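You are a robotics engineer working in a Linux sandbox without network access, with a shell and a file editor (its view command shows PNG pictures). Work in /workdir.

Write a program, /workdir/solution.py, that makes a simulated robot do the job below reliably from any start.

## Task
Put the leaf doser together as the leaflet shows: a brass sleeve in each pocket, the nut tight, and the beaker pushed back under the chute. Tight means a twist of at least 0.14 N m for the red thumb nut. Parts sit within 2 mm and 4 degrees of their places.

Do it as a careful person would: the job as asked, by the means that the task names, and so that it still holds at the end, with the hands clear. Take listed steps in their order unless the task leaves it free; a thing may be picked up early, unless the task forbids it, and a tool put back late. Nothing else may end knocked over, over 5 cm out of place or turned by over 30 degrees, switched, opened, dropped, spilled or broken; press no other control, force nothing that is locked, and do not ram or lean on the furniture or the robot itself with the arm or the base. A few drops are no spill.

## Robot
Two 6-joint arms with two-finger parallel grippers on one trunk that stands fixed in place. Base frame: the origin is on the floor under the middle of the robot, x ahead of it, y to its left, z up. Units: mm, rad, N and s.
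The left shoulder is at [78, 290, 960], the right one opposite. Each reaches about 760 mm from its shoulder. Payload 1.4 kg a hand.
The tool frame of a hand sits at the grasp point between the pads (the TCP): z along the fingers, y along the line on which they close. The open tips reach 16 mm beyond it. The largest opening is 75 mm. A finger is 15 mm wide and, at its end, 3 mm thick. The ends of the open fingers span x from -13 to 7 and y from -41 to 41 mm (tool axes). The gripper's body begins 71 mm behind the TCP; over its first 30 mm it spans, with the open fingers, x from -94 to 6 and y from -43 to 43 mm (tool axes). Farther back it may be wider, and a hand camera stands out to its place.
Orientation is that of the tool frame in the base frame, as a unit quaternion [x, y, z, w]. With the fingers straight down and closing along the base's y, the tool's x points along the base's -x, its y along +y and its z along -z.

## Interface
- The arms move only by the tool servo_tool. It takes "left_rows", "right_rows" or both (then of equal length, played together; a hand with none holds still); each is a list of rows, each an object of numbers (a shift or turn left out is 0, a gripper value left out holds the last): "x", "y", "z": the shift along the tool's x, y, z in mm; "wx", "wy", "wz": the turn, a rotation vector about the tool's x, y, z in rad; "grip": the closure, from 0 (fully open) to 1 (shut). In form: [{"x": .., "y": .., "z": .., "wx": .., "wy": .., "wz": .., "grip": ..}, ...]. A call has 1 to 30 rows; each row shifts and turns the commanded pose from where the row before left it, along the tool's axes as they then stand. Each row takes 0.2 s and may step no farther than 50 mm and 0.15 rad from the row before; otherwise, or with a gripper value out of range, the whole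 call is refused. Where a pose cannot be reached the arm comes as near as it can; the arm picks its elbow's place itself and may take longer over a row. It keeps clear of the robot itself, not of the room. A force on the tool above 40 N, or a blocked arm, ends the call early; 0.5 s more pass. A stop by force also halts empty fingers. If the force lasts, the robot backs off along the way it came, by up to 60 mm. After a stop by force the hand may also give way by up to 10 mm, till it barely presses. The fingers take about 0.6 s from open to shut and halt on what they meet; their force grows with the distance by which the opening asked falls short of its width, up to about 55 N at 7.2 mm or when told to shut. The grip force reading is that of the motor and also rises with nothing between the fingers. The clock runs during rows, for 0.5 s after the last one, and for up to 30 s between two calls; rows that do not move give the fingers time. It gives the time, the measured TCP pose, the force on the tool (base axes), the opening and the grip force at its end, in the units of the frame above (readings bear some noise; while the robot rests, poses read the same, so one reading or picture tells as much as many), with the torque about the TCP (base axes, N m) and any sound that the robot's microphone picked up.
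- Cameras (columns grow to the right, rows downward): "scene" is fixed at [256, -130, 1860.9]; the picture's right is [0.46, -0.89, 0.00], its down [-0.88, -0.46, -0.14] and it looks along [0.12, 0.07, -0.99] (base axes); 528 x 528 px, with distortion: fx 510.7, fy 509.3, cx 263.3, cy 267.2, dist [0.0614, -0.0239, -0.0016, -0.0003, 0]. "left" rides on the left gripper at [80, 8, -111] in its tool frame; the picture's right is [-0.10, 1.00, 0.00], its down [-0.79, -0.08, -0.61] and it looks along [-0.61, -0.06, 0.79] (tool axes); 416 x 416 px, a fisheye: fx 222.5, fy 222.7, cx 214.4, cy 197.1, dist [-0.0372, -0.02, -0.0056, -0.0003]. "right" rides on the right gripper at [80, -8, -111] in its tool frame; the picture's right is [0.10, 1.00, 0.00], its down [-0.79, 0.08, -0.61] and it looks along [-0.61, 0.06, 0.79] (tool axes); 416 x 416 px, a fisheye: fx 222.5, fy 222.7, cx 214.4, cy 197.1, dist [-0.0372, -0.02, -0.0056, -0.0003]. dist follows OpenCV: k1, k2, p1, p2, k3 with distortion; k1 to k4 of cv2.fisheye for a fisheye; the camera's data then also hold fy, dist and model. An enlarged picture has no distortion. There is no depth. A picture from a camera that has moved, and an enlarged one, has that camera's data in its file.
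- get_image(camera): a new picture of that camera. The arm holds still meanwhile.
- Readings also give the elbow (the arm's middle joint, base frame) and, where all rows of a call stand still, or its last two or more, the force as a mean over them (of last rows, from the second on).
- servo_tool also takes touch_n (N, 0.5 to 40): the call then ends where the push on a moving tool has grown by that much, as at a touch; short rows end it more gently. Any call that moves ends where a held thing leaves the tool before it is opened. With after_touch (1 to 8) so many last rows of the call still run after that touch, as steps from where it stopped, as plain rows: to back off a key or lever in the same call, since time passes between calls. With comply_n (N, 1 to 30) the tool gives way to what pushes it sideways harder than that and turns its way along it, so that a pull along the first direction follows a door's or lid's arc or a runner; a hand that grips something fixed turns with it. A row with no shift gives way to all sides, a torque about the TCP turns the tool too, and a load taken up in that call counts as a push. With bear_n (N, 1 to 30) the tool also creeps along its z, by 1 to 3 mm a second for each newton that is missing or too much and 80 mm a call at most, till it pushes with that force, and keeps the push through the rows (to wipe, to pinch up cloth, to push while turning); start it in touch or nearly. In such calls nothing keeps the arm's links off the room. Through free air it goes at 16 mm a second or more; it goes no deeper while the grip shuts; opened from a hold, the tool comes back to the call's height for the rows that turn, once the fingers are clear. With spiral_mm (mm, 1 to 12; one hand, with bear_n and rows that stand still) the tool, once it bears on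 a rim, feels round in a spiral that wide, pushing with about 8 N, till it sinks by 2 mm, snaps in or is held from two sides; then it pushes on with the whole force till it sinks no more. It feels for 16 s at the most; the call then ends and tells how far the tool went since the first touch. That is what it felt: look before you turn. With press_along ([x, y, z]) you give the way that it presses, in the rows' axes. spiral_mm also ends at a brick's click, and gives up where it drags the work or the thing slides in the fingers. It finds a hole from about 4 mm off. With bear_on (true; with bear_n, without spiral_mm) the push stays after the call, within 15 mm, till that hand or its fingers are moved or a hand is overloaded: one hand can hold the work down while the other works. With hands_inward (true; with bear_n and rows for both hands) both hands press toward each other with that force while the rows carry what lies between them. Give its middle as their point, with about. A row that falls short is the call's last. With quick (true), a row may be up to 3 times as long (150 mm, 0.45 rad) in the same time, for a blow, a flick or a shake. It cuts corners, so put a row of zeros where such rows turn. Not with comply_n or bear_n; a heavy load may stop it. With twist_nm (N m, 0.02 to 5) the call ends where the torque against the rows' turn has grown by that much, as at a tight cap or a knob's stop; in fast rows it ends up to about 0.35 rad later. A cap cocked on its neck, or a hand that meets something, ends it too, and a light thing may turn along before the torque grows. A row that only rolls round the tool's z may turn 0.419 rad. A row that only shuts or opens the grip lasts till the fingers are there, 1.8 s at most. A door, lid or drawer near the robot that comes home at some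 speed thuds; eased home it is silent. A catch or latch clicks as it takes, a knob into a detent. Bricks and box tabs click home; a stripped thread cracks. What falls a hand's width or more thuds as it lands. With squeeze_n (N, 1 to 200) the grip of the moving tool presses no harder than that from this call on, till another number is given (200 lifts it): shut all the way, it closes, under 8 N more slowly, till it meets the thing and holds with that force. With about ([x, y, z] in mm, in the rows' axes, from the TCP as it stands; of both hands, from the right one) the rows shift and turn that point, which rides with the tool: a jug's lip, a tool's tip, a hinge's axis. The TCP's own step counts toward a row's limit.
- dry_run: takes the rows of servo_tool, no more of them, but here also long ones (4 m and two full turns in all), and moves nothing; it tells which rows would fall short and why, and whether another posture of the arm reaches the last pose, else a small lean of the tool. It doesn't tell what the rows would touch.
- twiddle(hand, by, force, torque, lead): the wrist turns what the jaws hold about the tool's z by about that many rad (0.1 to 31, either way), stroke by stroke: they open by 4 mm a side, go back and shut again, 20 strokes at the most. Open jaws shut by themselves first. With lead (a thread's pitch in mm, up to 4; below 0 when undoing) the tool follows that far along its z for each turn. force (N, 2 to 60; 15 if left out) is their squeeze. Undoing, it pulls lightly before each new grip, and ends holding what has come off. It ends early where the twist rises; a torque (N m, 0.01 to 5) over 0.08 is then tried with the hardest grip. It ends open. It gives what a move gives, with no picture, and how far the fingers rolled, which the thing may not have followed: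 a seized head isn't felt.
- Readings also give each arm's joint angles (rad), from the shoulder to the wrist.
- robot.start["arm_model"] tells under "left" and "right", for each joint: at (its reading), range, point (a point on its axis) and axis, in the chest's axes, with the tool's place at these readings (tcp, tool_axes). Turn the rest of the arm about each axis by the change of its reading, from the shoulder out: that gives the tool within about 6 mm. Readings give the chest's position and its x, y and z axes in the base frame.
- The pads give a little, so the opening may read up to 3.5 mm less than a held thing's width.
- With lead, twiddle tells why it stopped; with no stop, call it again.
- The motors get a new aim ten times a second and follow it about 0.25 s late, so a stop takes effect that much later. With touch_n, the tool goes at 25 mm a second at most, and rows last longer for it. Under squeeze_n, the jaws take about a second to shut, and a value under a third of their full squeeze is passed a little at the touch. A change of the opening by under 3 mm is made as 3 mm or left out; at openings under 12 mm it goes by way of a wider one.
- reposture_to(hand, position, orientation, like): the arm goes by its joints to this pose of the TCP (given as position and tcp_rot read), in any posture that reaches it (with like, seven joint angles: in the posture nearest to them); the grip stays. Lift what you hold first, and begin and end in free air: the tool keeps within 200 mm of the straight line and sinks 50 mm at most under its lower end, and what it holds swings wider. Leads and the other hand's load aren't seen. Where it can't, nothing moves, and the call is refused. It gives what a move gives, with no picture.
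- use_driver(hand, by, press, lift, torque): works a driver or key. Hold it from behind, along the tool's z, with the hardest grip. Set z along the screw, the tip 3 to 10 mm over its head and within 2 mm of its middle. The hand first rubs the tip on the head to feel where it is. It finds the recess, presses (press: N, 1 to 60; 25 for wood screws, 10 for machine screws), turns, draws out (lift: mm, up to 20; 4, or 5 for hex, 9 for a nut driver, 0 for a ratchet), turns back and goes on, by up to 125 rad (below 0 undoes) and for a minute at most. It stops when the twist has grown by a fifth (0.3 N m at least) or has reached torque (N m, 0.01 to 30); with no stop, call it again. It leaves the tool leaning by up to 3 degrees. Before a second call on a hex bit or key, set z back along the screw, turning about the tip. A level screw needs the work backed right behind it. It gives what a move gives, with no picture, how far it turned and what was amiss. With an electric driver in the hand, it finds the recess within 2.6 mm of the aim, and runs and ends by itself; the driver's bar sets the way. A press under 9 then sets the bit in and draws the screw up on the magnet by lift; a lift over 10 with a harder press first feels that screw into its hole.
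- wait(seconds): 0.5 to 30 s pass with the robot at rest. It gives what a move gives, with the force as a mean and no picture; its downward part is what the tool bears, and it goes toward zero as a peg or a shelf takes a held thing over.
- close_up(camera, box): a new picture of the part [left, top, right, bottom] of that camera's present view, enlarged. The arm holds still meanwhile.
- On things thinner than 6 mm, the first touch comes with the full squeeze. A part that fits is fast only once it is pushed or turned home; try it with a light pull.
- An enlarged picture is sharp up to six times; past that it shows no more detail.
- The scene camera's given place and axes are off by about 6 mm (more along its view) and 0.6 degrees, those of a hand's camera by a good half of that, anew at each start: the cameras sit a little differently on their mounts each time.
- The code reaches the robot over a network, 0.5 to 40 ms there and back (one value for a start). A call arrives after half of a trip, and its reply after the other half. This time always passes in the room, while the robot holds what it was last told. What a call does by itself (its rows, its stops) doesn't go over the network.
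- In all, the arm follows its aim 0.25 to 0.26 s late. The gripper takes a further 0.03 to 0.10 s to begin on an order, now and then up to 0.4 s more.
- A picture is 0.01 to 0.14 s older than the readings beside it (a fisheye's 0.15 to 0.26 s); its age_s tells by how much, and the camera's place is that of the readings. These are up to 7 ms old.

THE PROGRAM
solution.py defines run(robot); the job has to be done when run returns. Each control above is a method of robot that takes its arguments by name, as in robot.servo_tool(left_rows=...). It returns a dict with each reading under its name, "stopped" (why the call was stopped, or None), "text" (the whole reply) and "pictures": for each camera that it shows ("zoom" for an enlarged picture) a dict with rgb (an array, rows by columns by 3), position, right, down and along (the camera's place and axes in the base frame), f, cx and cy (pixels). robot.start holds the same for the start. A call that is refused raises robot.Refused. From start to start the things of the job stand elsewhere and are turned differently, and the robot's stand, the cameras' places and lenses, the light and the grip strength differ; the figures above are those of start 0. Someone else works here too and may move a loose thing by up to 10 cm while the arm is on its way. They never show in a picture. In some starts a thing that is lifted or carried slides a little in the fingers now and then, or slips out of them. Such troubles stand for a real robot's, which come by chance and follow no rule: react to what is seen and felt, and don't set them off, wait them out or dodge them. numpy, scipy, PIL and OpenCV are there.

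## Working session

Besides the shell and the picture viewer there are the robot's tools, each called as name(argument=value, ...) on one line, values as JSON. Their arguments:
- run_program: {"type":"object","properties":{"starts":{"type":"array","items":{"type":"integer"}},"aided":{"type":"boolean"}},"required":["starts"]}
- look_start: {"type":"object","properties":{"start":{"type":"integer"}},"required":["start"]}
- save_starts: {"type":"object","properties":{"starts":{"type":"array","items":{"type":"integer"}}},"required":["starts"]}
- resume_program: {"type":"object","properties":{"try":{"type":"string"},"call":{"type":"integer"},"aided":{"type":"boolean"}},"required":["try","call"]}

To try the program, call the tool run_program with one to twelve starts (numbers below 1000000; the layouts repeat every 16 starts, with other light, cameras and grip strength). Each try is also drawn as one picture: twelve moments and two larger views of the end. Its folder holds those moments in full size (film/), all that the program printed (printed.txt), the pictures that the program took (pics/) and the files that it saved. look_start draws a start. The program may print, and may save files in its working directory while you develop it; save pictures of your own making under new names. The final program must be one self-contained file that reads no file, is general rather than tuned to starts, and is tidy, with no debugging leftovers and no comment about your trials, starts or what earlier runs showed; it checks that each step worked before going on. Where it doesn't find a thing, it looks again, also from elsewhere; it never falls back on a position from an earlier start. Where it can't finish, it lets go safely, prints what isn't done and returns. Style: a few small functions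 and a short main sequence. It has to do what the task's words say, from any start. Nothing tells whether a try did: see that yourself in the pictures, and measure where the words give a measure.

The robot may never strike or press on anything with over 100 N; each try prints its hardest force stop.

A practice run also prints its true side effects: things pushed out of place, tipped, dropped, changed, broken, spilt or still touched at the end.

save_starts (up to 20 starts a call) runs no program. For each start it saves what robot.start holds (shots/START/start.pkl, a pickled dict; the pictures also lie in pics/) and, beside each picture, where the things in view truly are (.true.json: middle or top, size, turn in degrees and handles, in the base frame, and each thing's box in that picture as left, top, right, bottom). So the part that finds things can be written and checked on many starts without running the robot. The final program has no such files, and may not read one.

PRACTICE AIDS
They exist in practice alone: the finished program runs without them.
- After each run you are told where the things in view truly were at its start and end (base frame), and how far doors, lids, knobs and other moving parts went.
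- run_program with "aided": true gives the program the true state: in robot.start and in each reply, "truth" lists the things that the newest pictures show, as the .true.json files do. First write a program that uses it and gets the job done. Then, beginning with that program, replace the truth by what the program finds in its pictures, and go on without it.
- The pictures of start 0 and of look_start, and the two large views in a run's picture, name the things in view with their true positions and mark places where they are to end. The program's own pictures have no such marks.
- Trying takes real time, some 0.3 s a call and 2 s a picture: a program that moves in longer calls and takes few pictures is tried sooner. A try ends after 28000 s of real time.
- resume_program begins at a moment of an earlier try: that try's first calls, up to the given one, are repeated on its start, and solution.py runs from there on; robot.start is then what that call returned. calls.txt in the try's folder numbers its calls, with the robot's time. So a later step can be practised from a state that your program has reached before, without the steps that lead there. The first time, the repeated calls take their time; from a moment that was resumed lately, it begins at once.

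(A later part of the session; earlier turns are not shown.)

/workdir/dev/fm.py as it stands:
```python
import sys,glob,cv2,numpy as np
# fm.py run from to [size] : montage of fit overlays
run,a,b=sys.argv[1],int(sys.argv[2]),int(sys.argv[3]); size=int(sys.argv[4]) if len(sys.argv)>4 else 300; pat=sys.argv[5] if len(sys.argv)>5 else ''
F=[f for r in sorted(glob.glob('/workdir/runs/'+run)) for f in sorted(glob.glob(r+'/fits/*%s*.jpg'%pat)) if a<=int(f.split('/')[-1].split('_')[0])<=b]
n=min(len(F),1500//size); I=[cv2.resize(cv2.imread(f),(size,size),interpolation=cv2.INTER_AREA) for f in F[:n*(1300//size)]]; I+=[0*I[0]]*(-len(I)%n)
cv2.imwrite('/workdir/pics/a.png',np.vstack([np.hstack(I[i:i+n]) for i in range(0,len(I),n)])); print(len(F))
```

run_program(starts=[138,154,116,108,144,147,149,151,153,155])

```text
start 138: the program crashed; ended at 1289 s after 482 calls; force stops 0; side effects: none; picture: runs/039_start138/film.png
truly, at the start (base frame, mm): copper chute middle [500.0, 113.0, 759.0], turned 172.0 degrees; dosing wheel middle [691.0, 175.0, 761.0], turned -51.0 degrees; brass dosing sleeve middle [511.0, 174.0, 755.0], turned 148.0 degrees; brass dosing sleeve middle [542.0, 224.0, 755.0], turned -7.0 degrees; brass dosing sleeve middle [618.0, 346.0, 745.0], turned 142.0 degrees; brass dosing sleeve middle [525.0, 356.0, 745.0], turned 64.0 degrees; brass dosing sleeve middle [549.0, 275.0, 755.0], turned -94.0 degrees; wheel cover middle [647.0, -231.0, 754.0], turned -98.0 degrees; steel hopper middle [665.0, -350.0, 797.0], turned -90.0 degrees; hopper lid middle [511.0, -403.0, 754.0], turned 68.0 degrees; catch beaker middle [521.0, -260.0, 761.0], turned -90.0 degrees; red thumb nut middle [764.0, -360.0, 745.0], turned -82.0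 degrees
truly, at the end (base frame, mm): copper chute middle [578.0, -59.0, 832.0], turned 144.0 degrees; dosing wheel middle [617.0, -60.0, 873.0], turned -92.0 degrees; brass dosing sleeve middle [586.0, -35.0, 867.0], turned 128.0 degrees; brass dosing sleeve middle [629.0, -98.0, 867.0], turned 128.0 degrees; brass dosing sleeve middle [584.0, -81.0, 867.0], turned 18.0 degrees; brass dosing sleeve middle [657.0, -60.0, 867.0], turned -126.0 degrees; wheel cover middle [629.0, -60.0, 896.0], turned -89.0 degrees; steel hopper middle [610.0, -522.0, 762.0], turned -65.0 degrees; hopper lid middle [511.0, -403.0, 754.0], turned 68.0 degrees; catch beaker middle [521.0, -260.0, 761.0], turned -90.0 degrees; red thumb nut middle [764.0, -360.0, 745.0], turned -82.0 degrees; doser stand middle [605.0, -60.0, 824.0], turned -90.0 degrees; doser board middle [615.0, -60.0, 745.0], turned -90.0 degrees; leaf doser leaflet middle [914.0, -195.0, 863.0], turned -81.0 degrees
no way to grip the nut
no way to grip the nut
no way to grip the nut
no way to grip the nut
no way to grip the nut
no way to grip the nut
no way to grip the nut
no way to grip the nut
no way to grip the nut
no way to grip the nut
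Traceback (most recent call last):
  File "solution.py", line 1778, in run
    persist(cell,action)
    ~~~~~~~^^^^^^^^^^^^^
  File "solution.py", line 1639, in persist
    raise Hopeless('that went wrong too often')
<run_path>.Hopeless: that went wrong too often

start 154: the program ran to its end; ended at 1667 s after 608 calls; force stops 0; side effects: none; picture: runs/039_start154/film.png
truly, at the start (base frame, mm): copper chute middle [500.0, 113.0, 759.0], turned 172.0 degrees; dosing wheel middle [691.0, 175.0, 761.0], turned -51.0 degrees; brass dosing sleeve middle [511.0, 174.0, 755.0], turned 148.0 degrees; brass dosing sleeve middle [542.0, 224.0, 755.0], turned -7.0 degrees; brass dosing sleeve middle [618.0, 346.0, 745.0], turned 142.0 degrees; brass dosing sleeve middle [525.0, 356.0, 745.0], turned 64.0 degrees; brass dosing sleeve middle [549.0, 275.0, 755.0], turned -94.0 degrees; wheel cover middle [647.0, -231.0, 754.0], turned -98.0 degrees; steel hopper middle [665.0, -350.0, 797.0], turned -90.0 degrees; hopper lid middle [511.0, -403.0, 754.0], turned 68.0 degrees; catch beaker middle [521.0, -260.0, 761.0], turned -90.0 degrees; red thumb nut middle [764.0, -360.0, 745.0], turned -82.0 degrees; doser stand middle [605.0, -60.0, 824.0], turned -90.0 degrees
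truly, at the end (base frame, mm): copper chute middle [578.0, -59.0, 832.0], turned 153.0 degrees; dosing wheel middle [618.0, -60.0, 873.0], turned -8.0 degrees; brass dosing sleeve middle [582.0, -44.0, 867.0], turned 142.0 degrees; brass dosing sleeve middle [590.0, -89.0, 867.0], turned -61.0 degrees; brass dosing sleeve middle [623.0, -20.0, 867.0], turned 16.0 degrees; wheel cover middle [631.0, -59.0, 896.0], turned -91.0 degrees; steel hopper middle [659.0, -60.0, 952.0], turned -29.0 degrees; hopper lid middle [659.0, -59.0, 1017.0], turned 58.0 degrees; catch beaker middle [579.0, -60.0, 775.0], turned -71.0 degrees; red thumb nut middle [618.0, -60.0, 911.0], turned -112.0 degrees
no way to grip the nut
no way to grip the nut
no way to grip the nut
the hopper is not in the fingers
DONE

start 116: the program ran to its end; ended at 1259 s after 476 calls; force stops 0; side effects: none; picture: runs/039_start116/film.png
truly, at the start (base frame, mm): copper chute middle [410.0, 254.0, 759.0], turned -33.0 degrees; dosing wheel middle [550.0, 240.0, 761.0], turned -90.0 degrees; brass dosing sleeve middle [356.0, 310.0, 744.0], turned -81.0 degrees; brass dosing sleeve middle [555.0, 426.0, 745.0], turned -146.0 degrees; brass dosing sleeve middle [628.0, 333.0, 755.0], turned -137.0 degrees; brass dosing sleeve middle [668.0, 410.0, 744.0], turned 118.0 degrees; brass dosing sleeve middle [426.0, 385.0, 755.0], turned 114.0 degrees; wheel cover middle [547.0, -132.0, 754.0], turned -98.0 degrees; steel hopper middle [574.0, -291.0, 797.0], turned -149.0 degrees; hopper lid middle [399.0, -328.0, 753.0], turned -28.0 degrees; catch beaker middle [404.0, -190.0, 761.0], turned -118.0 degrees; red thumb nut middle [416.0, -102.0, 756.0], turned 97.0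 degrees; doser stand middle [505.0, 40.0, 824.0], turned -90.0 degrees; doser board middle [515.0, 40.0, 745.0], turned -90.0 degrees
truly, at the end (base frame, mm): copper chute middle [477.0, 40.0, 832.0], turned -23.0 degrees; dosing wheel middle [518.0, 40.0, 873.0], turned -89.0 degrees; brass dosing sleeve middle [531.0, 2.0, 867.0], turned 133.0 degrees; brass dosing sleeve middle [530.0, 79.0, 867.0], turned 157.0 degrees; brass dosing sleeve middle [486.0, 16.0, 867.0], turned -169.0 degrees; brass dosing sleeve middle [558.0, 41.0, 867.0], turned -83.0 degrees; brass dosing sleeve middle [485.0, 64.0, 867.0], turned 48.0 degrees; wheel cover middle [530.0, 41.0, 896.0], turned -91.0 degrees; steel hopper middle [557.0, 41.0, 952.0], turned -118.0 degrees; hopper lid middle [558.0, 41.0, 1017.0], turned 74.0 degrees; catch beaker middle [478.0, 39.0, 775.0], turned -174.0 degrees; red thumb nut middle [517.0, 40.0, 911.0], turned 129.0 degrees
DONE

start 108: the program ran to its end; ended at 1412 s after 515 calls; force stops 0; side effects: none; picture: runs/039_start108/film.png
truly, at the start (base frame, mm): copper chute middle [352.0, 333.0, 744.0], turned 82.0 degrees; dosing wheel middle [550.0, 240.0, 761.0], turned -90.0 degrees; brass dosing sleeve middle [442.0, 230.0, 755.0], turned -76.0 degrees; brass dosing sleeve middle [481.0, 445.0, 745.0], turned -171.0 degrees; brass dosing sleeve middle [614.0, 429.0, 745.0], turned -44.0 degrees; brass dosing sleeve middle [538.0, 353.0, 755.0], turned 116.0 degrees; brass dosing sleeve middle [615.0, 344.0, 755.0], turned 119.0 degrees; wheel cover middle [547.0, -132.0, 754.0], turned -98.0 degrees; steel hopper middle [601.0, -374.0, 762.0], turned -103.0 degrees; hopper lid middle [390.0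, -289.0, 754.0], turned 36.0 degrees; catch beaker middle [405.0, -150.0, 761.0], turned -122.0 degrees; red thumb nut middle [423.0, -70.0, 756.0], turned -15.0 degrees; doser stand middle [505.0, 40.0, 824.0], turned -90.0 degrees; doser board middle [515.0, 40.0, 745.0], turned -90.0 degrees
truly, at the end (base frame, mm): copper chute middle [478.0, 40.0, 832.0], turned -63.0 degrees; dosing wheel middle [518.0, 40.0, 873.0], turned -90.0 degrees; brass dosing sleeve middle [486.0, 64.0, 867.0], turned 79.0 degrees; brass dosing sleeve middle [530.0, 78.0, 867.0], turned 112.0 degrees; brass dosing sleeve middle [530.0, 2.0, 867.0], turned -107.0 degrees; brass dosing sleeve middle [485.0, 17.0, 867.0], turned 81.0 degrees; brass dosing sleeve middle [557.0, 40.0, 867.0], turned 89.0 degrees; wheel cover middle [530.0, 40.0, 896.0], turned -90.0 degrees; steel hopper middle [559.0, 40.0, 952.0], turned -32.0 degrees; hopper lid middle [559.0, 40.0, 1017.0], turned 56.0 degrees; catch beaker middle [479.0, 40.0, 775.0], turned -167.0 degrees; red thumb nut middle [517.0, 40.0, 911.0], turned -5.0 degrees
the chute is not in the fingers
stopped in row 8 (left hand): the held thing left the tool; the commanded pose is now the measured one
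the sleeve is not where it was
the sleeve is not where it was
DONE

start 144: the program ran to its end; ended at 1354 s after 513 calls; force stops 0; side effects: none; picture: runs/039_start144/film.png
truly, at the start (base frame, mm): copper chute middle [358.0, 109.0, 759.0], turned 41.0 degrees; dosing wheel middle [484.0, 178.0, 761.0], turned -101.0 degrees; brass dosing sleeve middle [378.0, 206.0, 755.0], turned -168.0 degrees; brass dosing sleeve middle [419.0, 281.0, 755.0], turned 20.0 degrees; brass dosing sleeve middle [553.0, 381.0, 745.0], turned -97.0 degrees; brass dosing sleeve middle [455.0, 366.0, 745.0], turned -5.0 degrees; brass dosing sleeve middle [603.0, 239.0, 749.0], turned 157.0 degrees; wheel cover middle [497.0, -182.0, 754.0], turned -98.0 degrees; steel hopper middle [530.0, -333.0, 797.0], turned -66.0 degrees; hopper lid middle [400.0, -335.0, 754.0], turned -176.0 degrees; catch beaker middle [371.0, -210.0, 761.0], turned -90.0 degrees; red thumb nut middle [375.0, -135.0, 756.0], turned -90.0 degrees; doser stand middle [455.0, -10.0, 824.0], turned -90.0 degrees; doser board middle [465.0, -10.0, 745.0], turned -90.0 degrees
truly, at the end (base frame, mm): copper chute middle [427.0, -10.0, 832.0], turned 51.0 degrees; dosing wheel middle [468.0, -9.0, 873.0], turned -89.0 degrees; brass dosing sleeve middle [435.0, 14.0, 867.0], turned -140.0 degrees; brass dosing sleeve middle [480.0, 28.0, 867.0], turned 1.0 degrees; brass dosing sleeve middle [436.0, -34.0, 867.0], turned -119.0 degrees; brass dosing sleeve middle [509.0, -9.0, 867.0], turned 157.0 degrees; wheel cover middle [479.0, -9.0, 896.0], turned -91.0 degrees; steel hopper middle [507.0, -10.0, 952.0], turned -25.0 degrees; hopper lid middle [506.0, -9.0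, 1017.0], turned 165.0 degrees; catch beaker middle [428.0, -9.0, 775.0], turned -141.0 degrees; red thumb nut middle [467.0, -10.0, 911.0], turned -129.0 degrees
the wheel is not where it was
the sleeve is not where it was
the sleeve is not where it was
DONE

start 147: the program ran to its end; ended at 1214 s after 465 calls; force stops 0; side effects: none; picture: runs/039_start147/film.png
truly, at the start (base frame, mm): copper chute middle [452.0, 105.0, 759.0], turned 38.0 degrees; dosing wheel middle [692.0, 158.0, 760.0], turned 177.0 degrees; brass dosing sleeve middle [480.0, 190.0, 755.0], turned -90.0 degrees; brass dosing sleeve middle [576.0, 241.0, 755.0], turned 114.0 degrees; brass dosing sleeve middle [476.0, 366.0, 745.0], turned 134.0 degrees; brass dosing sleeve middle [648.0, 366.0, 745.0], turned 178.0 degrees; brass dosing sleeve middle [578.0, 321.0, 755.0], turned 13.0 degrees; wheel cover middle [650.0, -201.0, 754.0], turned -130.0 degrees; steel hopper middle [595.0, -369.0, 797.0], turned 60.0 degrees; hopper lid middle [458.0, -332.0, 754.0], turned 26.0 degrees; catch beaker middle [471.0, -210.0, 761.0], turned -90.0 degrees; red thumb nut middle [512.0, -153.0, 756.0], turned 18.0 degrees
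truly, at the end (base frame, mm): copper chute middle [528.0, -10.0, 832.0], turned 68.0 degrees; dosing wheel middle [569.0, -9.0, 873.0], turned 125.0 degrees; brass dosing sleeve middle [582.0, 29.0, 867.0], turned -110.0 degrees; brass dosing sleeve middle [537.0, 14.0, 867.0], turned 78.0 degrees; brass dosing sleeve middle [580.0, -47.0, 867.0], turned 138.0 degrees; brass dosing sleeve middle [609.0, -9.0, 867.0], turned 33.0 degrees; wheel cover middle [581.0, -8.0, 896.0], turned -91.0 degrees; steel hopper middle [608.0, -8.0, 952.0], turned 112.0 degrees; hopper lid middle [609.0, -8.0, 1017.0], turned 96.0 degrees; catch beaker middle [529.0, -10.0, 775.0], turned -103.0 degrees; red thumb nut middle [568.0, -10.0, 911.0], turned -2.0 degrees
DONE

start 149: the program ran to its end; ended at 1366 s after 492 calls; force stops 0; side effects: none; picture: runs/039_start149/film.png
truly, at the start (base frame, mm): copper chute middle [490.0, 75.0, 759.0], turned -90.0 degrees; dosing wheel middle [600.0, 140.0, 761.0], turned -90.0 degrees; brass dosing sleeve middle [412.0, 76.0, 744.0], turned -93.0 degrees; brass dosing sleeve middle [461.0, 206.0, 755.0], turned 67.0 degrees; brass dosing sleeve middle [512.0, 248.0, 755.0], turned 111.0 degrees; brass dosing sleeve middle [571.0, 321.0, 745.0], turned 37.0 degrees; brass dosing sleeve middle [721.0, 269.0, 744.0], turned -84.0 degrees; wheel cover middle [597.0, -232.0, 754.0], turned -98.0 degrees; steel hopper middle [633.0, -399.0, 797.0], turned -5.0 degrees; hopper lid middle [478.0, -425.0, 753.0], turned 120.0 degrees; catch beaker middle [434.0, -287.0, 758.0], turned 27.0 degrees; red thumb nut middle [475.0, -185.0, 756.0], turned -90.0 degrees
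truly, at the end (base frame, mm): copper chute middle [527.0, -60.0, 832.0], turned -79.0 degrees; dosing wheel middle [567.0, -59.0, 873.0], turned -162.0 degrees; brass dosing sleeve middle [536.0, -84.0, 867.0], turned 100.0 degrees; brass dosing sleeve middle [535.0, -37.0, 867.0], turned 61.0 degrees; brass dosing sleeve middle [608.0, -59.0, 867.0], turned 16.0 degrees; brass dosing sleeve middle [581.0, -97.0, 867.0], turned 127.0 degrees; wheel cover middle [580.0, -59.0, 896.0], turned -91.0 degrees; steel hopper middle [608.0, -59.0, 952.0], turned 40.0 degrees; hopper lid middle [609.0, -59.0, 1017.0], turned 179.0 degrees; catch beaker middle [528.0, -60.0, 775.0], turned 109.0 degrees; red thumb nut middle [567.0, -60.0, 911.0], turned -89.0 degrees
DONE

start 151: the program ran to its end; ended at 1482 s after 518 calls; force stops 0; side effects: none; picture: runs/039_start151/film.png
truly, at the start (base frame, mm): copper chute middle [350.0, 49.0, 744.0], turned 82.0 degrees; dosing wheel middle [550.0, 140.0, 761.0], turned -90.0 degrees; brass dosing sleeve middle [355.0, 161.0, 745.0], turned 86.0 degrees; brass dosing sleeve middle [431.0, 339.0, 745.0], turned -62.0 degrees; brass dosing sleeve middle [445.0, 221.0, 755.0], turned -135.0 degrees; brass dosing sleeve middle [522.0, 277.0, 755.0], turned -38.0 degrees; brass dosing sleeve middle [629.0, 241.0, 755.0], turned 156.0 degrees; wheel cover middle [595.0, -227.0, 754.0], turned 176.0 degrees; steel hopper middle [616.0, -377.0, 797.0], turned -61.0 degrees; hopper lid middle [410.0, -380.0, 754.0], turned -111.0 degrees; catch beaker middle [407.0, -276.0, 761.0], turned -31.0 degrees; red thumb nut middle [351.0, -154.0, 745.0], turned 86.0 degrees; doser stand middle [505.0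, -60.0, 824.0], turned -90.0 degrees; doser board middle [515.0, -60.0, 745.0], turned -90.0 degrees
truly, at the end (base frame, mm): copper chute middle [477.0, -60.0, 832.0], turned -11.0 degrees; dosing wheel middle [518.0, -60.0, 873.0], turned -91.0 degrees; brass dosing sleeve middle [530.0, -98.0, 867.0], turned -18.0 degrees; brass dosing sleeve middle [558.0, -60.0, 867.0], turned -54.0 degrees; brass dosing sleeve middle [487.0, -36.0, 867.0], turned -151.0 degrees; brass dosing sleeve middle [485.0, -82.0, 867.0], turned 132.0 degrees; wheel cover middle [530.0, -60.0, 896.0], turned -91.0 degrees; steel hopper middle [557.0, -60.0, 952.0], turned -8.0 degrees; hopper lid middle [557.0, -59.0, 1017.0], turned -111.0 degrees; catch beaker middle [479.0, -60.0, 775.0], turned -52.0 degrees; red thumb nut middle [517.0, -60.0, 911.0], turned -104.0 degrees
the chute is not where it was
the arm fell short
DONE

start 153: the program ran to its end; ended at 1219 s after 460 calls; force stops 0; side effects: none; picture: runs/039_start153/film.png
truly, at the start (base frame, mm): copper chute middle [356.0, 135.0, 744.0], turned -89.0 degrees; dosing wheel middle [616.0, 136.0, 761.0], turned 132.0 degrees; brass dosing sleeve middle [457.0, 146.0, 755.0], turned 141.0 degrees; brass dosing sleeve middle [577.0, 261.0, 755.0], turned -89.0 degrees; brass dosing sleeve middle [416.0, 296.0, 755.0], turned 164.0 degrees; brass dosing sleeve middle [542.0, 340.0, 744.0], turned 4.0 degrees; brass dosing sleeve middle [486.0, 322.0, 745.0], turned 63.0 degrees; wheel cover middle [547.0, -232.0, 754.0], turned -98.0 degrees; steel hopper middle [550.0, -383.0, 797.0], turned 14.0 degrees; hopper lid middle [441.0, -403.0, 754.0], turned -169.0 degrees; catch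 beaker middle [421.0, -260.0, 761.0], turned -90.0 degrees; red thumb nut middle [425.0, -185.0, 756.0], turned -90.0 degrees; doser stand middle [505.0, -60.0, 824.0], turned -90.0 degrees; doser board middle [515.0, -60.0, 745.0], turned -90.0 degrees
truly, at the end (base frame, mm): copper chute middle [478.0, -59.0, 832.0], turned 95.0 degrees; dosing wheel middle [518.0, -59.0, 873.0], turned 126.0 degrees; brass dosing sleeve middle [531.0, -22.0, 867.0], turned 134.0 degrees; brass dosing sleeve middle [531.0, -98.0, 867.0], turned -122.0 degrees; brass dosing sleeve middle [486.0, -36.0, 867.0], turned 167.0 degrees; brass dosing sleeve middle [486.0, -83.0, 867.0], turned 3.0 degrees; wheel cover middle [530.0, -59.0, 896.0], turned -91.0 degrees; steel hopper middle [558.0, -59.0, 952.0], turned 53.0 degrees; hopper lid middle [558.0, -59.0, 1017.0], turned -89.0 degrees; catch beaker middle [479.0, -60.0, 775.0], turned -133.0 degrees; red thumb nut middle [518.0, -60.0, 911.0], turned -140.0 degrees
DONE

start 155: the program ran to its end; ended at 1398 s after 506 calls; force stops 0; side effects: none; picture: runs/039_start155/film.png
truly, at the start (base frame, mm): copper chute middle [403.0, 160.0, 759.0], turned 18.0 degrees; dosing wheel middle [577.0, 225.0, 761.0], turned 70.0 degrees; brass dosing sleeve middle [430.0, 240.0, 755.0], turned -90.0 degrees; brass dosing sleeve middle [470.0, 293.0, 755.0], turned -87.0 degrees; brass dosing sleeve middle [454.0, 433.0, 744.0], turned 175.0 degrees; brass dosing sleeve middle [664.0, 416.0, 745.0], turned 125.0 degrees; brass dosing sleeve middle [508.0, 354.0, 755.0], turned 19.0 degrees; wheel cover middle [568.0, -131.0, 754.0], turned -8.0 degrees; steel hopper middle [689.0, -297.0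, 762.0], turned -102.0 degrees; hopper lid middle [385.0, -254.0, 752.0], turned -116.0 degrees; catch beaker middle [421.0, -160.0, 761.0], turned -90.0 degrees; red thumb nut middle [524.0, -260.0, 756.0], turned 49.0 degrees; doser stand middle [504.0, 40.0, 824.0], turned -90.0 degrees; doser board middle [515.0, 40.0, 745.0], turned -90.0 degrees
truly, at the end (base frame, mm): copper chute middle [477.0, 40.0, 832.0], turned 57.0 degrees; dosing wheel middle [517.0, 40.0, 873.0], turned 54.0 degrees; brass dosing sleeve middle [486.0, 63.0, 867.0], turned -107.0 degrees; brass dosing sleeve middle [530.0, 3.0, 867.0], turned 132.0 degrees; brass dosing sleeve middle [558.0, 41.0, 867.0], turned 151.0 degrees; wheel cover middle [529.0, 40.0, 896.0], turned -89.0 degrees; steel hopper middle [557.0, 41.0, 952.0], turned -71.0 degrees; hopper lid middle [557.0, 41.0, 1017.0], turned -97.0 degrees; catch beaker middle [478.0, 41.0, 775.0], turned -139.0 degrees; red thumb nut middle [517.0, 40.0, 911.0], turned 51.0 degrees
DONE
```

```bash
cd /workdir; grep -v ' fit \| app ' runs/039_start138/log.txt | sed -n '/put the nut/,$p' | cut -c1-200 | head -70
```

```text
278 ===== put the nut in place 9 208
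280 update 5s nut [ 766. -365.  745.] tilt 89 az 9 -> nut [ 756. -373.  745.] tilt 88 az -170 0.54 missing []
280 PRINT no way to grip the nut
283 update 0s nut [ 756. -373.  745.] tilt 88 az -170 ->  missing ['nut']
298 update 3s None -> nut [ 765. -365.  745.] tilt 90 az 8 0.60 missing []
318 update 0s nut [ 765. -365.  745.] tilt 90 az 8 ->  missing ['nut']
320 update 0s None ->  missing ['nut']
323 update 0s None ->  missing ['nut']
326 update 0s None ->  missing ['nut']
329 update 0s None ->  missing ['nut']
332 update 0s None ->  missing ['nut']
336 update 0s None ->  missing ['nut']
340 update 4s None -> nut [ 773. -367.  745.] tilt 90 az -172 0.45 missing []
342 update 5s nut [ 773. -367.  745.] tilt 90 az -172 -> nut [ 769. -362.  745.] tilt 89 az -170 0.51 missing []
342 PRINT no way to grip the nut
345 update 1s nut [ 769. -362.  745.] tilt 89 az -170 -> nut [ 769. -363.  745.] tilt 89 az -169 0.49 missing []
345 PRINT no way to grip the nut
348 update 2s nut [ 769. -363.  745.] tilt 89 az -169 -> nut [ 768. -366.  745.] tilt 88 az -170 0.62 missing []
348 PRINT no way to grip the nut
363 update 3s None -> nut [ 765. -365.  745.] tilt 90 az 9 0.59 missing []
383 update 4s nut [ 765. -365.  745.] tilt 90 az 9 -> nut [ 767. -367.  745.] tilt 89 az -175 0.48 missing []
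383 PRINT no way to grip the nut
386 update 2s nut [ 767. -367.  745.] tilt 89 az -175 -> nut [ 767. -369.  745.] tilt 89 az -171 0.51 missing []
386 PRINT no way to grip the nut
389 update 0s nut [ 767. -369.  745.] tilt 89 az -171 ->  missing ['nut']
404 update 4s None -> nut [ 765. -365.  745.] tilt 90 az 8 0.58 missing []
424 update 3s nut [ 765. -365.  745.] tilt 90 az 8 -> nut [ 759. -362.  745.] tilt 89 az -169 0.50 missing []
424 plan hopper right pitch 36 gap 40 stage 1 hopper [ 616. -524.  762.] tilt 71 az 90 6s
433 taken 3.1 [-0.1  1.3  1.7  1.2  2.8 -0.3]
438 SET
440 update 3s nut [ 759. -362.  745.] tilt 89 az -169 -> nut [ 765. -368.  746.] tilt 88 az -172 0.64 missing []
440 PRINT no way to grip the nut
455 update 13s None -> nut [ 765. -365.  745.] tilt 89 az 8 0.63; hopper [ 612. -527.  761.] tilt 71 az 98 0.53 missing []
476 update 2s nut [ 765. -365.  745.] tilt 89 az 8 -> nut [ 771. -363.  745.] tilt 88 az -172 0.57 missing []
476 PRINT no way to grip the nut
479 update 2s nut [ 771. -363.  745.] tilt 88 az -172 -> nut [ 773. -369.  745.] tilt 89 az -171 0.65 missing []
479 PRINT no way to grip the nut
482 update 3s nut [ 773. -369.  745.] tilt 89 az -171 -> nut [ 782. -369.  745.] tilt 90 az 7 0.56 missing []
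482 PRINT no way to grip the nut
```

```bash
cd /workdir; grep 'wheel\|=====\|PRINT\|plan\|STOP' runs/039_start154/log.txt | cut -c1-130 | sed -n '5,200p' | grep -v 'update' | awk '{print}' | cut -c1-100 | head -90; grep SPINDLE runs/039_*/log.txt
```

```text
 62 ===== put the wheel in place 2 86
 67 plan wheel left pitch 60 gap 46 stage 0 [] 0s
 69   fit l wheel 0.63 [ 1.5  2.8 -1.2  0.3 -0.4  0. ] sd [7.1 7.1 8.1 8.6 8.6 6.9] -> [0.4 0.4 0.2 
 74   fit l held wheel 0.57 [-0.4 -0.2  1.3 -0.1  0.3  0. ] sd [2.9 3.4 2.5 3.7 3.2 1.7] -> [0.5 0.5
 78   fit l held wheel 0.14 [-6.9 -9.7  6.9 -9.5  6.8 -0.1] sd [5.  6.2 6.  5.5 4.5 1.7] -> [0.9 0.7
 80   fit l held wheel 0.12 [-11.  -14.2  -0.8  -7.5   5.6  -0.1] sd [5.  6.2 6.  5.5 4.5 1.7] -> [1
 82   fit l held wheel 0.08 [-2.  -1.7  3.4 -0.8  1.4  0.1] sd [5.  6.2 6.  5.5 4.5 1.7] -> [2.2 2.4
 85   fit l held wheel 0.09 [-5.1 -7.5  7.8 -7.6  5.   0. ] sd [5.  6.2 6.  5.5 4.5 1.7] -> [1.8 2.3
 88   fit l held wheel 0.43 [-0.8 -0.9 -0.1 -1.4  1.   0. ] sd [2.8 3.3 2.5 3.7 3.2 1.7] -> [1.1 1.2
 91   fit l held wheel 0.44 [-0.3 -0.4 -0.3 -0.6  0.4  0. ] sd [2.8 3.4 2.5 3.7 3.2 1.7] -> [1.1 1.3
 94   fit l held wheel 0.43 [-0.6 -0.9 -0.2 -1.3  0.7  0. ] sd [2.8 3.4 2.5 3.7 3.2 1.7] -> [1.1 1.3
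 97   fit l held wheel 0.48 [-0.5 -0.4 -0.  -1.1  1.1  0. ] sd [2.8 3.4 2.5 3.7 3.2 1.7] -> [1.1 1.2
100   fit l held wheel 0.50 [ 0.1 -0.2 -0.1 -0.6  0.2  0. ] sd [2.8 3.4 2.5 3.7 3.2 1.7] -> [0.9 1. 
103   fit l held wheel 0.45 [-0.2 -0.1 -0.1 -0.1  0.1  0. ] sd [2.8 3.4 2.5 3.7 3.2 1.7] -> [0.9 1. 
106   fit l held wheel 0.45 [-0.3 -0.3 -0.6 -0.6  0.5  0. ] sd [2.8 3.4 2.5 3.7 3.2 1.7] -> [1.1 1.2
109   fit l held wheel 0.50 [ 0.2  0.2  0.7  0.5 -0.2  0. ] sd [2.9 3.4 2.5 3.7 3.2 1.7] -> [0.9 1. 
113   fit l wheel 0.42 [-0.1 -0.7 -0.2 -1.1  0.5 -0. ] sd [2.1 2.1 5.  1.7 1.7 1.7] -> [0.6 0.6 0.4 
113 END wheel True
113 ===== put the sleeve in place 3 107
115 plan sleeve left pitch 55 gap 51.8 stage 0 [] 3s
127   fit l wheel 0.49 [-0.1 -0.4  0.2 -0.1  0.1 10.5] sd [0.5 0.5 0.4 0.2 0.2 2.9] -> [0.3 0.2 0.1 
129   fit l wheel 0.45 [-0.1  0.1  0.7  0.1  0.   0.4] sd [0.8 0.9 1.  0.2 0.2 2.9] -> [0.4 0.3 0.1 
131   fit l wheel 0.33 [ 0.2  0.1  0.4  0.  -0.   0.2] sd [0.8 0.7 1.1 0.2 0.3 2.9] -> [0.5 0.5 0.1 
135   fit l wheel 0.52 [ 0.6  1.2  2.   0.1 -0.2  0.1] sd [1.3 1.2 1.9 0.2 0.3 0.3] -> [0.4 0.3 0.2 
135 ===== put the sleeve in place 4 119
137 plan sleeve left pitch 55 gap 51.8 stage 0 [] 2s
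148   fit l wheel 0.52 [ 0.1  0.2 -0.   0.   0.  -0.1] sd [0.5 0.4 0.4 0.2 0.2 2.9] -> [0.3 0.2 0.1 
150   fit l wheel 0.42 [ 0.1 -0.6 -0.3 -0.   0.   0.3] sd [0.7 0.7 1.  0.2 0.2 2.9] -> [0.4 0.3 0.1 
152   fit l wheel 0.41 [-0.1  0.2 -0.   0.   0.   0. ] sd [0.8 0.8 1.1 0.2 0.3 2.9] -> [0.5 0.3 0.1 
156   fit l wheel 0.51 [ 1.   0.1  2.7  0.  -0.3 -0.1] sd [1.2 1.2 1.8 0.3 0.3 0.3] -> [0.5 0.2 0.2 
156 ===== put the sleeve in place 5 129
158 plan sleeve left pitch 55 gap 51.8 stage 0 [] 2s
171   fit l wheel 0.48 [ 0.2  0.  -0.1 -0.1  0.  -0.2] sd [0.4 0.4 0.3 0.2 0.2 2.9] -> [0.3 0.2 0.1 
173   fit l wheel 0.47 [-1.   0.9 -0.8 -0.   0.1 -0.3] sd [0.7 0.7 1.  0.2 0.2 2.9] -> [0.4 0.3 0.1 
175   fit l wheel 0.50 [-0.4  0.1 -0.4 -0.   0.  -0.6] sd [0.8 0.7 1.  0.2 0.3 2.9] -> [0.5 0.3 0.1 
178   fit l wheel 0.54 [ 1.9  0.   2.6  0.1 -0.4  0.2] sd [1.2 0.9 1.5 0.2 0.3 0.3] -> [0.4 0.3 0.2 
178 ===== put the sleeve in place 6 139
180 plan sleeve left pitch 70 gap 51.8 stage 0 [] 1s
192   fit l wheel 0.32 [ 0.1  0.1 -0.3  0.  -0.   0. ] sd [0.4 0.4 0.4 0.2 0.2 2.9] -> [0.3 0.3 0.2 
194   fit l wheel 0.18 [ 0.2  0.2  1.1  0.  -0.   0. ] sd [0.6 0.7 0.9 0.2 0.2 2.9] -> [0.6 0.6 0.3 
196   fit l wheel 0.00 [-0.1 -0.1 -0.4  0.   0.  -0. ] sd [0.8 0.8 1.3 0.3 0.3 2.9] -> [0.8 0.8 1.3 
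199   fit l wheel 0.46 [-0.   0.7  1.7  0.1 -0.1  0.3] sd [1.1 1.2 1.9 0.3 0.3 0.4] -> [0.4 0.2 0.1 
201   fit l wheel 0.52 [-1.1 -3.1 -1.7 -0.2  0.3 -0.1] sd [3.1 2.7 2.7 0.4 0.5 0.4] -> [0.6 0.5 0.5 
201 ===== put the sleeve in place 7 147
203 plan sleeve left pitch 40 gap 51.8 stage 1 sleeve [495. 360. 745.] tilt 0 az 0 10s
218 plan sleeve left pitch 70 gap 51.8 stage 0 [] 1s
229   fit l wheel 0.29 [-0.1 -0.3  0.3 -0.1  0.   0. ] sd [0.4 0.4 0.4 0.3 0.3 2.9] -> [0.3 0.3 0.2 
231   fit l wheel 0.11 [ 0.1 -0.   0.5 -0.  -0.  -0. ] sd [0.7 0.6 1.  0.3 0.3 2.9] -> [0.6 0.6 0.4 
233   fit l wheel 0.00 [ 0.1  0.1  0.4  0.   0.  -0. ] sd [0.9 0.8 1.3 0.3 0.4 2.9] -> [0.7 0.7 0.3 
236   fit l wheel 0.52 [ 0.8 -0.2  2.2  0.1 -0.2  0.3] sd [1.3 1.  1.9 0.3 0.4 0.5] -> [0.3 0.4 0.1 
236 ===== put the cover in place 8 167
241 plan cover right pitch 48 gap 62 stage 1 cover [ 613. -510.  744.] tilt 0 az 0 11s
256 plan cover right pitch 54 gap 62 stage 0 [] 0s
274 ===== put the nut in place 9 211
276 PRINT no way to grip the nut
279 PRINT no way to grip the nut
282 PRINT no way to grip the nut
285 plan hopper right pitch 60 gap 40 stage 1 hopper [ 583. -510.  762.] tilt 71 az 90 8s
299 plan nut right pitch 140 gap 52.0 stage 1 nut [ 493. -480.  745.] tilt 90 az -60 14s
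347 plan nut right pitch 90 gap 52.4 stage 0 [] 1s
367 ===== tighten the nut 10 278
521 ===== put the hopper in place 11 294
523 plan hopper right pitch 66 gap 40 stage 0 [] 1s
532 PRINT the hopper is not in the fingers
536 plan hopper right pitch 66 gap 40 stage 0 [] 0s
558 ===== put the lid in place 12 317
560 plan lid right pitch 70 gap 40 stage 0 [] 1s
578 ===== push the beaker back 13 325
580 plan beaker right pitch 55 gap 65.0 stage 0 [] 1s
608 PRINT DONE
runs/039_start108/log.txt:447 SPINDLE [-0.5 -0.3  0. ]
runs/039_start116/log.txt:416 SPINDLE [ 0.1 -0.3  0. ]
runs/039_start144/log.txt:456 SPINDLE [ 0.7 -0.3  0. ]
runs/039_start147/log.txt:407 SPINDLE [-0.1 -0.7  0. ]
runs/039_start149/log.txt:435 SPINDLE [ 0.7 -1.1  0. ]
runs/039_start151/log.txt:458 SPINDLE [ 0.4 -0.2  0. ]
runs/039_start153/log.txt:401 SPINDLE [ 0.5 -0.5  0. ]
runs/039_start154/log.txt:550 SPINDLE [ 0.1 -0.5  0. ]
runs/039_start155/log.txt:438 SPINDLE [-0.1  0.9  0. ]
```

```bash
cd /workdir; export OMP_NUM_THREADS=1; awk '$1>=67 && $1<=113' runs/039_start154/log.txt | cut -c1-135; python3 dev/fm.py 039_start154 74 113 400 'wheel' 2>&1 | tail -1
```

```text
 67 update 7s wheel [691. 185. 762.] tilt 0 az -96 -> wheel [686. 186. 761.] tilt 1 az -40 0.72 missing []
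 67 plan wheel left pitch 60 gap 46 stage 0 [] 0s
 69   fit l wheel 0.63 [ 1.5  2.8 -1.2  0.3 -0.4  0. ] sd [7.1 7.1 8.1 8.6 8.6 6.9] -> [0.4 0.4 0.2 0.3 0.3 0.7]
 70   app [-0.9  0.9 -5. ] q [ 1.8  8.7  1.4 -3.8 -2.3  4.7] F [-0.4, -0.8, 1.7]
 71   app [0.9 0.5 0.7] q [ 0.8 -0.8  1.6 -6.9  0.7 -2.3] F [1.9, 0.0, -0.9]
 74   fit l held wheel 0.57 [-0.4 -0.2  1.3 -0.1  0.3  0. ] sd [2.9 3.4 2.5 3.7 3.2 1.7] -> [0.5 0.5 0.6 0.6 0.5 1.7]
 74 taken 23.1 [ 0.3 -0.   0.6 -0.1 -0.4 -0.1]
 76   app [ -2.6   2.4 -12.7] q [ 2.5 11.1  7.  14.8 -8.8  3.6] F [0.1, -1.7, -0.5]
 78   fit l held wheel 0.14 [-6.9 -9.7  6.9 -9.5  6.8 -0.1] sd [5.  6.2 6.  5.5 4.5 1.7] -> [0.9 0.7 0.4 0.9 1.1 1.5]
 78   fit l stand 0.64 [ 1.5  3.3  2.  -0.2 -0.4  0.9] sd [4.3 5.1 4.8 0.8 0.7 0.7] -> [0.4 0.3 0.4 0.1 0.1 0.3]
 78 HIGH [-2.9 -1.5 53.8]
 79   app [-2.3  0.4 -5.7] q [-1.6  4.4  3.   9.4  0.5 -3.8] F [0.6, -0.3, -0.7]
 80   fit l held wheel 0.12 [-11.  -14.2  -0.8  -7.5   5.6  -0.1] sd [5.  6.2 6.  5.5 4.5 1.7] -> [1.3 1.6 1.3 1.2 1.2 1.7]
 80   fit l stand 0.65 [-0.1  0.3 -0.3  0.   0.   0. ] sd [1.  1.  1.2 0.2 0.2 0.3] -> [0.5 0.4 0.5 0.1 0.2 0.3]
 80 LOOK [-2.9  0.5 44.1]
 81   app [ 2.9 -1.   6.3] q [  0.8   1.2 -18.    3.9   2.4   1.5] F [0.4, -0.9, 2.8]
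 82   fit l held wheel 0.08 [-2.  -1.7  3.4 -0.8  1.4  0.1] sd [5.  6.2 6.  5.5 4.5 1.7] -> [2.2 2.4 1.6 1.6 1.8 1.6]
 82   fit l stand 0.63 [-0.3 -0.3 -0.3 -0.   0.  -0. ] sd [1.  1.  1.1 0.2 0.2 0.3] -> [0.5 0.4 0.5 0.1 0.2 0.3]
 82 LOOK [ 1.6 -0.3 41.7]
 83   app [-2.   1.1 -4.3] q [-0.7  0.1  7.3  5.2  0.1  2.7] F [0.4, -0.9, -0.5]
 84   app [1.1 0.4 7.8] q [ 1.3 -9.7 -8.2  9.7  0.1  2.7] F [-2.0, 0.3, 1.1]
 85   fit l held wheel 0.09 [-5.1 -7.5  7.8 -7.6  5.   0. ] sd [5.  6.2 6.  5.5 4.5 1.7] -> [1.8 2.3 1.3 1.9 1.5 1.7]
 85   fit l stand 0.62 [-0.4  0.8 -0.6  0.1  0.   0. ] sd [1.5 1.4 1.8 0.3 0.3 0.3] -> [0.6 0.4 0.5 0.2 0.2 0.3]
 85 LOOK [ 0.7  0.2 42.7]
 86   app [ 0.3  0.6 -0.6] q [ 1.5  1.6 -4.3  7.7 -1.3 -1.8] F [-0.5, -0.4, -0.9]
 87   app [0.1 0.3 8.7] q [ -0.5 -14.5  -2.2   6.6   2.8   4.6] F [-1.1, -0.9, 1.8]
 88   fit l held wheel 0.43 [-0.8 -0.9 -0.1 -1.4  1.   0. ] sd [2.8 3.3 2.5 3.7 3.2 1.7] -> [1.1 1.2 1.8 1.6 1.4 1.7]
 88   fit l stand 0.61 [ 0.1 -0.   0.2 -0.  -0.   0. ] sd [1.3 1.3 1.6 0.2 0.2 0.3] -> [0.6 0.4 0.5 0.1 0.2 0.3]
 88 LOOK [-0.1 -0.1 42.5]
 89   app [-1.1  0.7 -1.8] q [-1.4 -0.8  3.8  3.4  5.1 -1.3] F [0.7, -0.1, -1.3]
 90   app [ 1.2 -0.4  9.6] q [  0.7 -11.5  -9.4   8.6  -0.1  -0.1] F [-2.8, 1.2, 2.2]
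 91   fit l held wheel 0.44 [-0.3 -0.4 -0.3 -0.6  0.4  0. ] sd [2.8 3.4 2.5 3.7 3.2 1.7] -> [1.1 1.3 1.8 1.6 1.4 1.7]
 91   fit l stand 0.63 [ 0.2  0.1 -0.1 -0.  -0.   0. ] sd [1.2 1.2 1.5 0.2 0.2 0.3] -> [0.5 0.4 0.4 0.1 0.2 0.3]
 91 LOOK [ 1.7  0.2 43.5]
 92   app [ 0.3  1.3 -1.2] q [ 1.5  1.3 -3.2  8.8  2.1 -3.4] F [-0.4, 0.0, -1.0]
 93   app [1.  0.2 8.1] q [  1.3 -10.9  -7.1   8.8  -1.6   6.2] F [-3.2, 0.8, 2.8]
 94   fit l held wheel 0.43 [-0.6 -0.9 -0.2 -1.3  0.7  0. ] sd [2.8 3.4 2.5 3.7 3.2 1.7] -> [1.1 1.3 1.8 1.6 1.4 1.7]
 94   fit l stand 0.61 [-0.2  0.4 -0.3  0.   0.   0. ] sd [1.2 1.2 1.5 0.2 0.2 0.3] -> [0.5 0.4 0.4 0.1 0.1 0.2]
 94 LOOK [-0.3 -0.1 42.2]
 95   app [-0.4 -0.2 -1.3] q [-0.2  1.2  0.6  1.2 -2.4  3.1] F [0.5, 0.2, -0.2]
 96   app [ 0.3 -0.7 10.2] q [ -1.5 -14.7  -5.6   7.3   2.8   3. ] F [-5.2, 1.4, 3.7]
 97   fit l held wheel 0.48 [-0.5 -0.4 -0.  -1.1  1.1  0. ] sd [2.8 3.4 2.5 3.7 3.2 1.7] -> [1.1 1.2 1.8 1.6 1.3 1.7]
 97   fit l stand 0.59 [ 0.7 -0.8  1.1 -0.1 -0.1 -0. ] sd [1.2 1.2 1.4 0.2 0.2 0.3] -> [0.6 0.4 0.3 0.1 0.1 0.2]
 97 LOOK [ 1.4 -1.  43.1]
 98   app [ 0.3 -0.4 -1.1] q [-0.1  3.5 -2.3 -0.6 -1.4  3.6] F [-0.1, -0.9, -1.0]
 99   app [-0.3 -1.1  8. ] q [ -0.9 -12.9  -3.5   7.3  -1.6  -4. ] F [-3.9, 1.6, 2.1]
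100   fit l held wheel 0.50 [ 0.1 -0.2 -0.1 -0.6  0.2  0. ] sd [2.8 3.4 2.5 3.7 3.2 1.7] -> [0.9 1.  0.5 0.6 0.6 1.7]
100   fit l stand 0.59 [-0.7 -0.8 -0.3 -0.   0.  -0.1] sd [1.2 1.2 1.5 0.2 0.2 0.3] -> [0.6 0.4 0.3 0.1 0.1 0.2]
100 LOOK [ 0.1  0.8 42.2]
101   app [0.1 0.6 0.3] q [ 0.3 -0.9 -1.4  4.1  2.   2.4] F [0.4, 0.6, -1.4]
102   app [ 0.7 -0.4  9.1] q [ -0.4 -12.5  -7.4   9.5   2.9  -1.6] F [-2.5, 1.7, 1.8]
103   fit l held wheel 0.45 [-0.2 -0.1 -0.1 -0.1  0.1  0. ] sd [2.8 3.4 2.5 3.7 3.2 1.7] -> [0.9 1.  0.5 0.6 0.6 1.7]
103   fit l stand 0.60 [-0.   0.   0.   0.1 -0.  -0. ] sd [1.2 1.2 1.4 0.2 0.2 0.3] -> [0.6 0.4 0.3 0.1 0.1 0.2]
103 LOOK [ 0.1 -1.8 43.1]
104   app [-0.1 -0.1  0.9] q [-1.3 -1.  -1.8  2.8  3.9  0.3] F [-0.4, -0.1, -1.5]
105   app [-0.  -0.6  9.3] q [ -0.4 -15.2  -5.4  11.9  -2.1   1.4] F [-3.1, 1.8, 1.9]
106   fit l held wheel 0.45 [-0.3 -0.3 -0.6 -0.6  0.5  0. ] sd [2.8 3.4 2.5 3.7 3.2 1.7] -> [1.1 1.2 1.8 1.6 1.3 1.7]
106   fit l stand 0.59 [ 0.4  0.3  0.3 -0.  -0.   0.1] sd [1.2 1.2 1.4 0.2 0.2 0.3] -> [0.6 0.4 0.3 0.1 0.1 0.2]
106 LOOK [ 1.4 -0.4 42.5]
107   app [ 0.4  0.8 -0.6] q [ 1.   0.9  0.7 -1.3  1.3  0.2] F [-1.5, 0.2, -0.5]
108   app [-0.   0.6 -0.8] q [ 0.1  0.6  3.  -4.2  2.3  0.5] F [-0.1, 0.1, -1.3]
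109   fit l held wheel 0.50 [ 0.2  0.2  0.7  0.5 -0.2  0. ] sd [2.9 3.4 2.5 3.7 3.2 1.7] -> [0.9 1.  0.5 0.6 0.6 1.7]
109   fit l stand 0.56 [-0.1  0.7 -0.5  0.1  0.   0.1] sd [1.2 1.2 1.5 0.2 0.2 0.3] -> [0.6 0.4 0.3 0.1 0.1 0.2]
109 LOOK [-1.7  0.8 34.4]
113   fit l stand 0.56 [ 0.3 -1.1  1.3 -0.1 -0.1 -0.1] sd [1.5 1.5 1.9 0.3 0.3 0.3] -> [0.6 0.5 0.4 0.2 0.1 0.3]
113   fit l wheel 0.42 [-0.1 -0.7 -0.2 -1.1  0.5 -0. ] sd [2.1 2.1 5.  1.7 1.7 1.7] -> [0.6 0.6 0.4 0.5 0.5 1.7]
113 END wheel True
113 ===== put the sleeve in place 3 107
14
```

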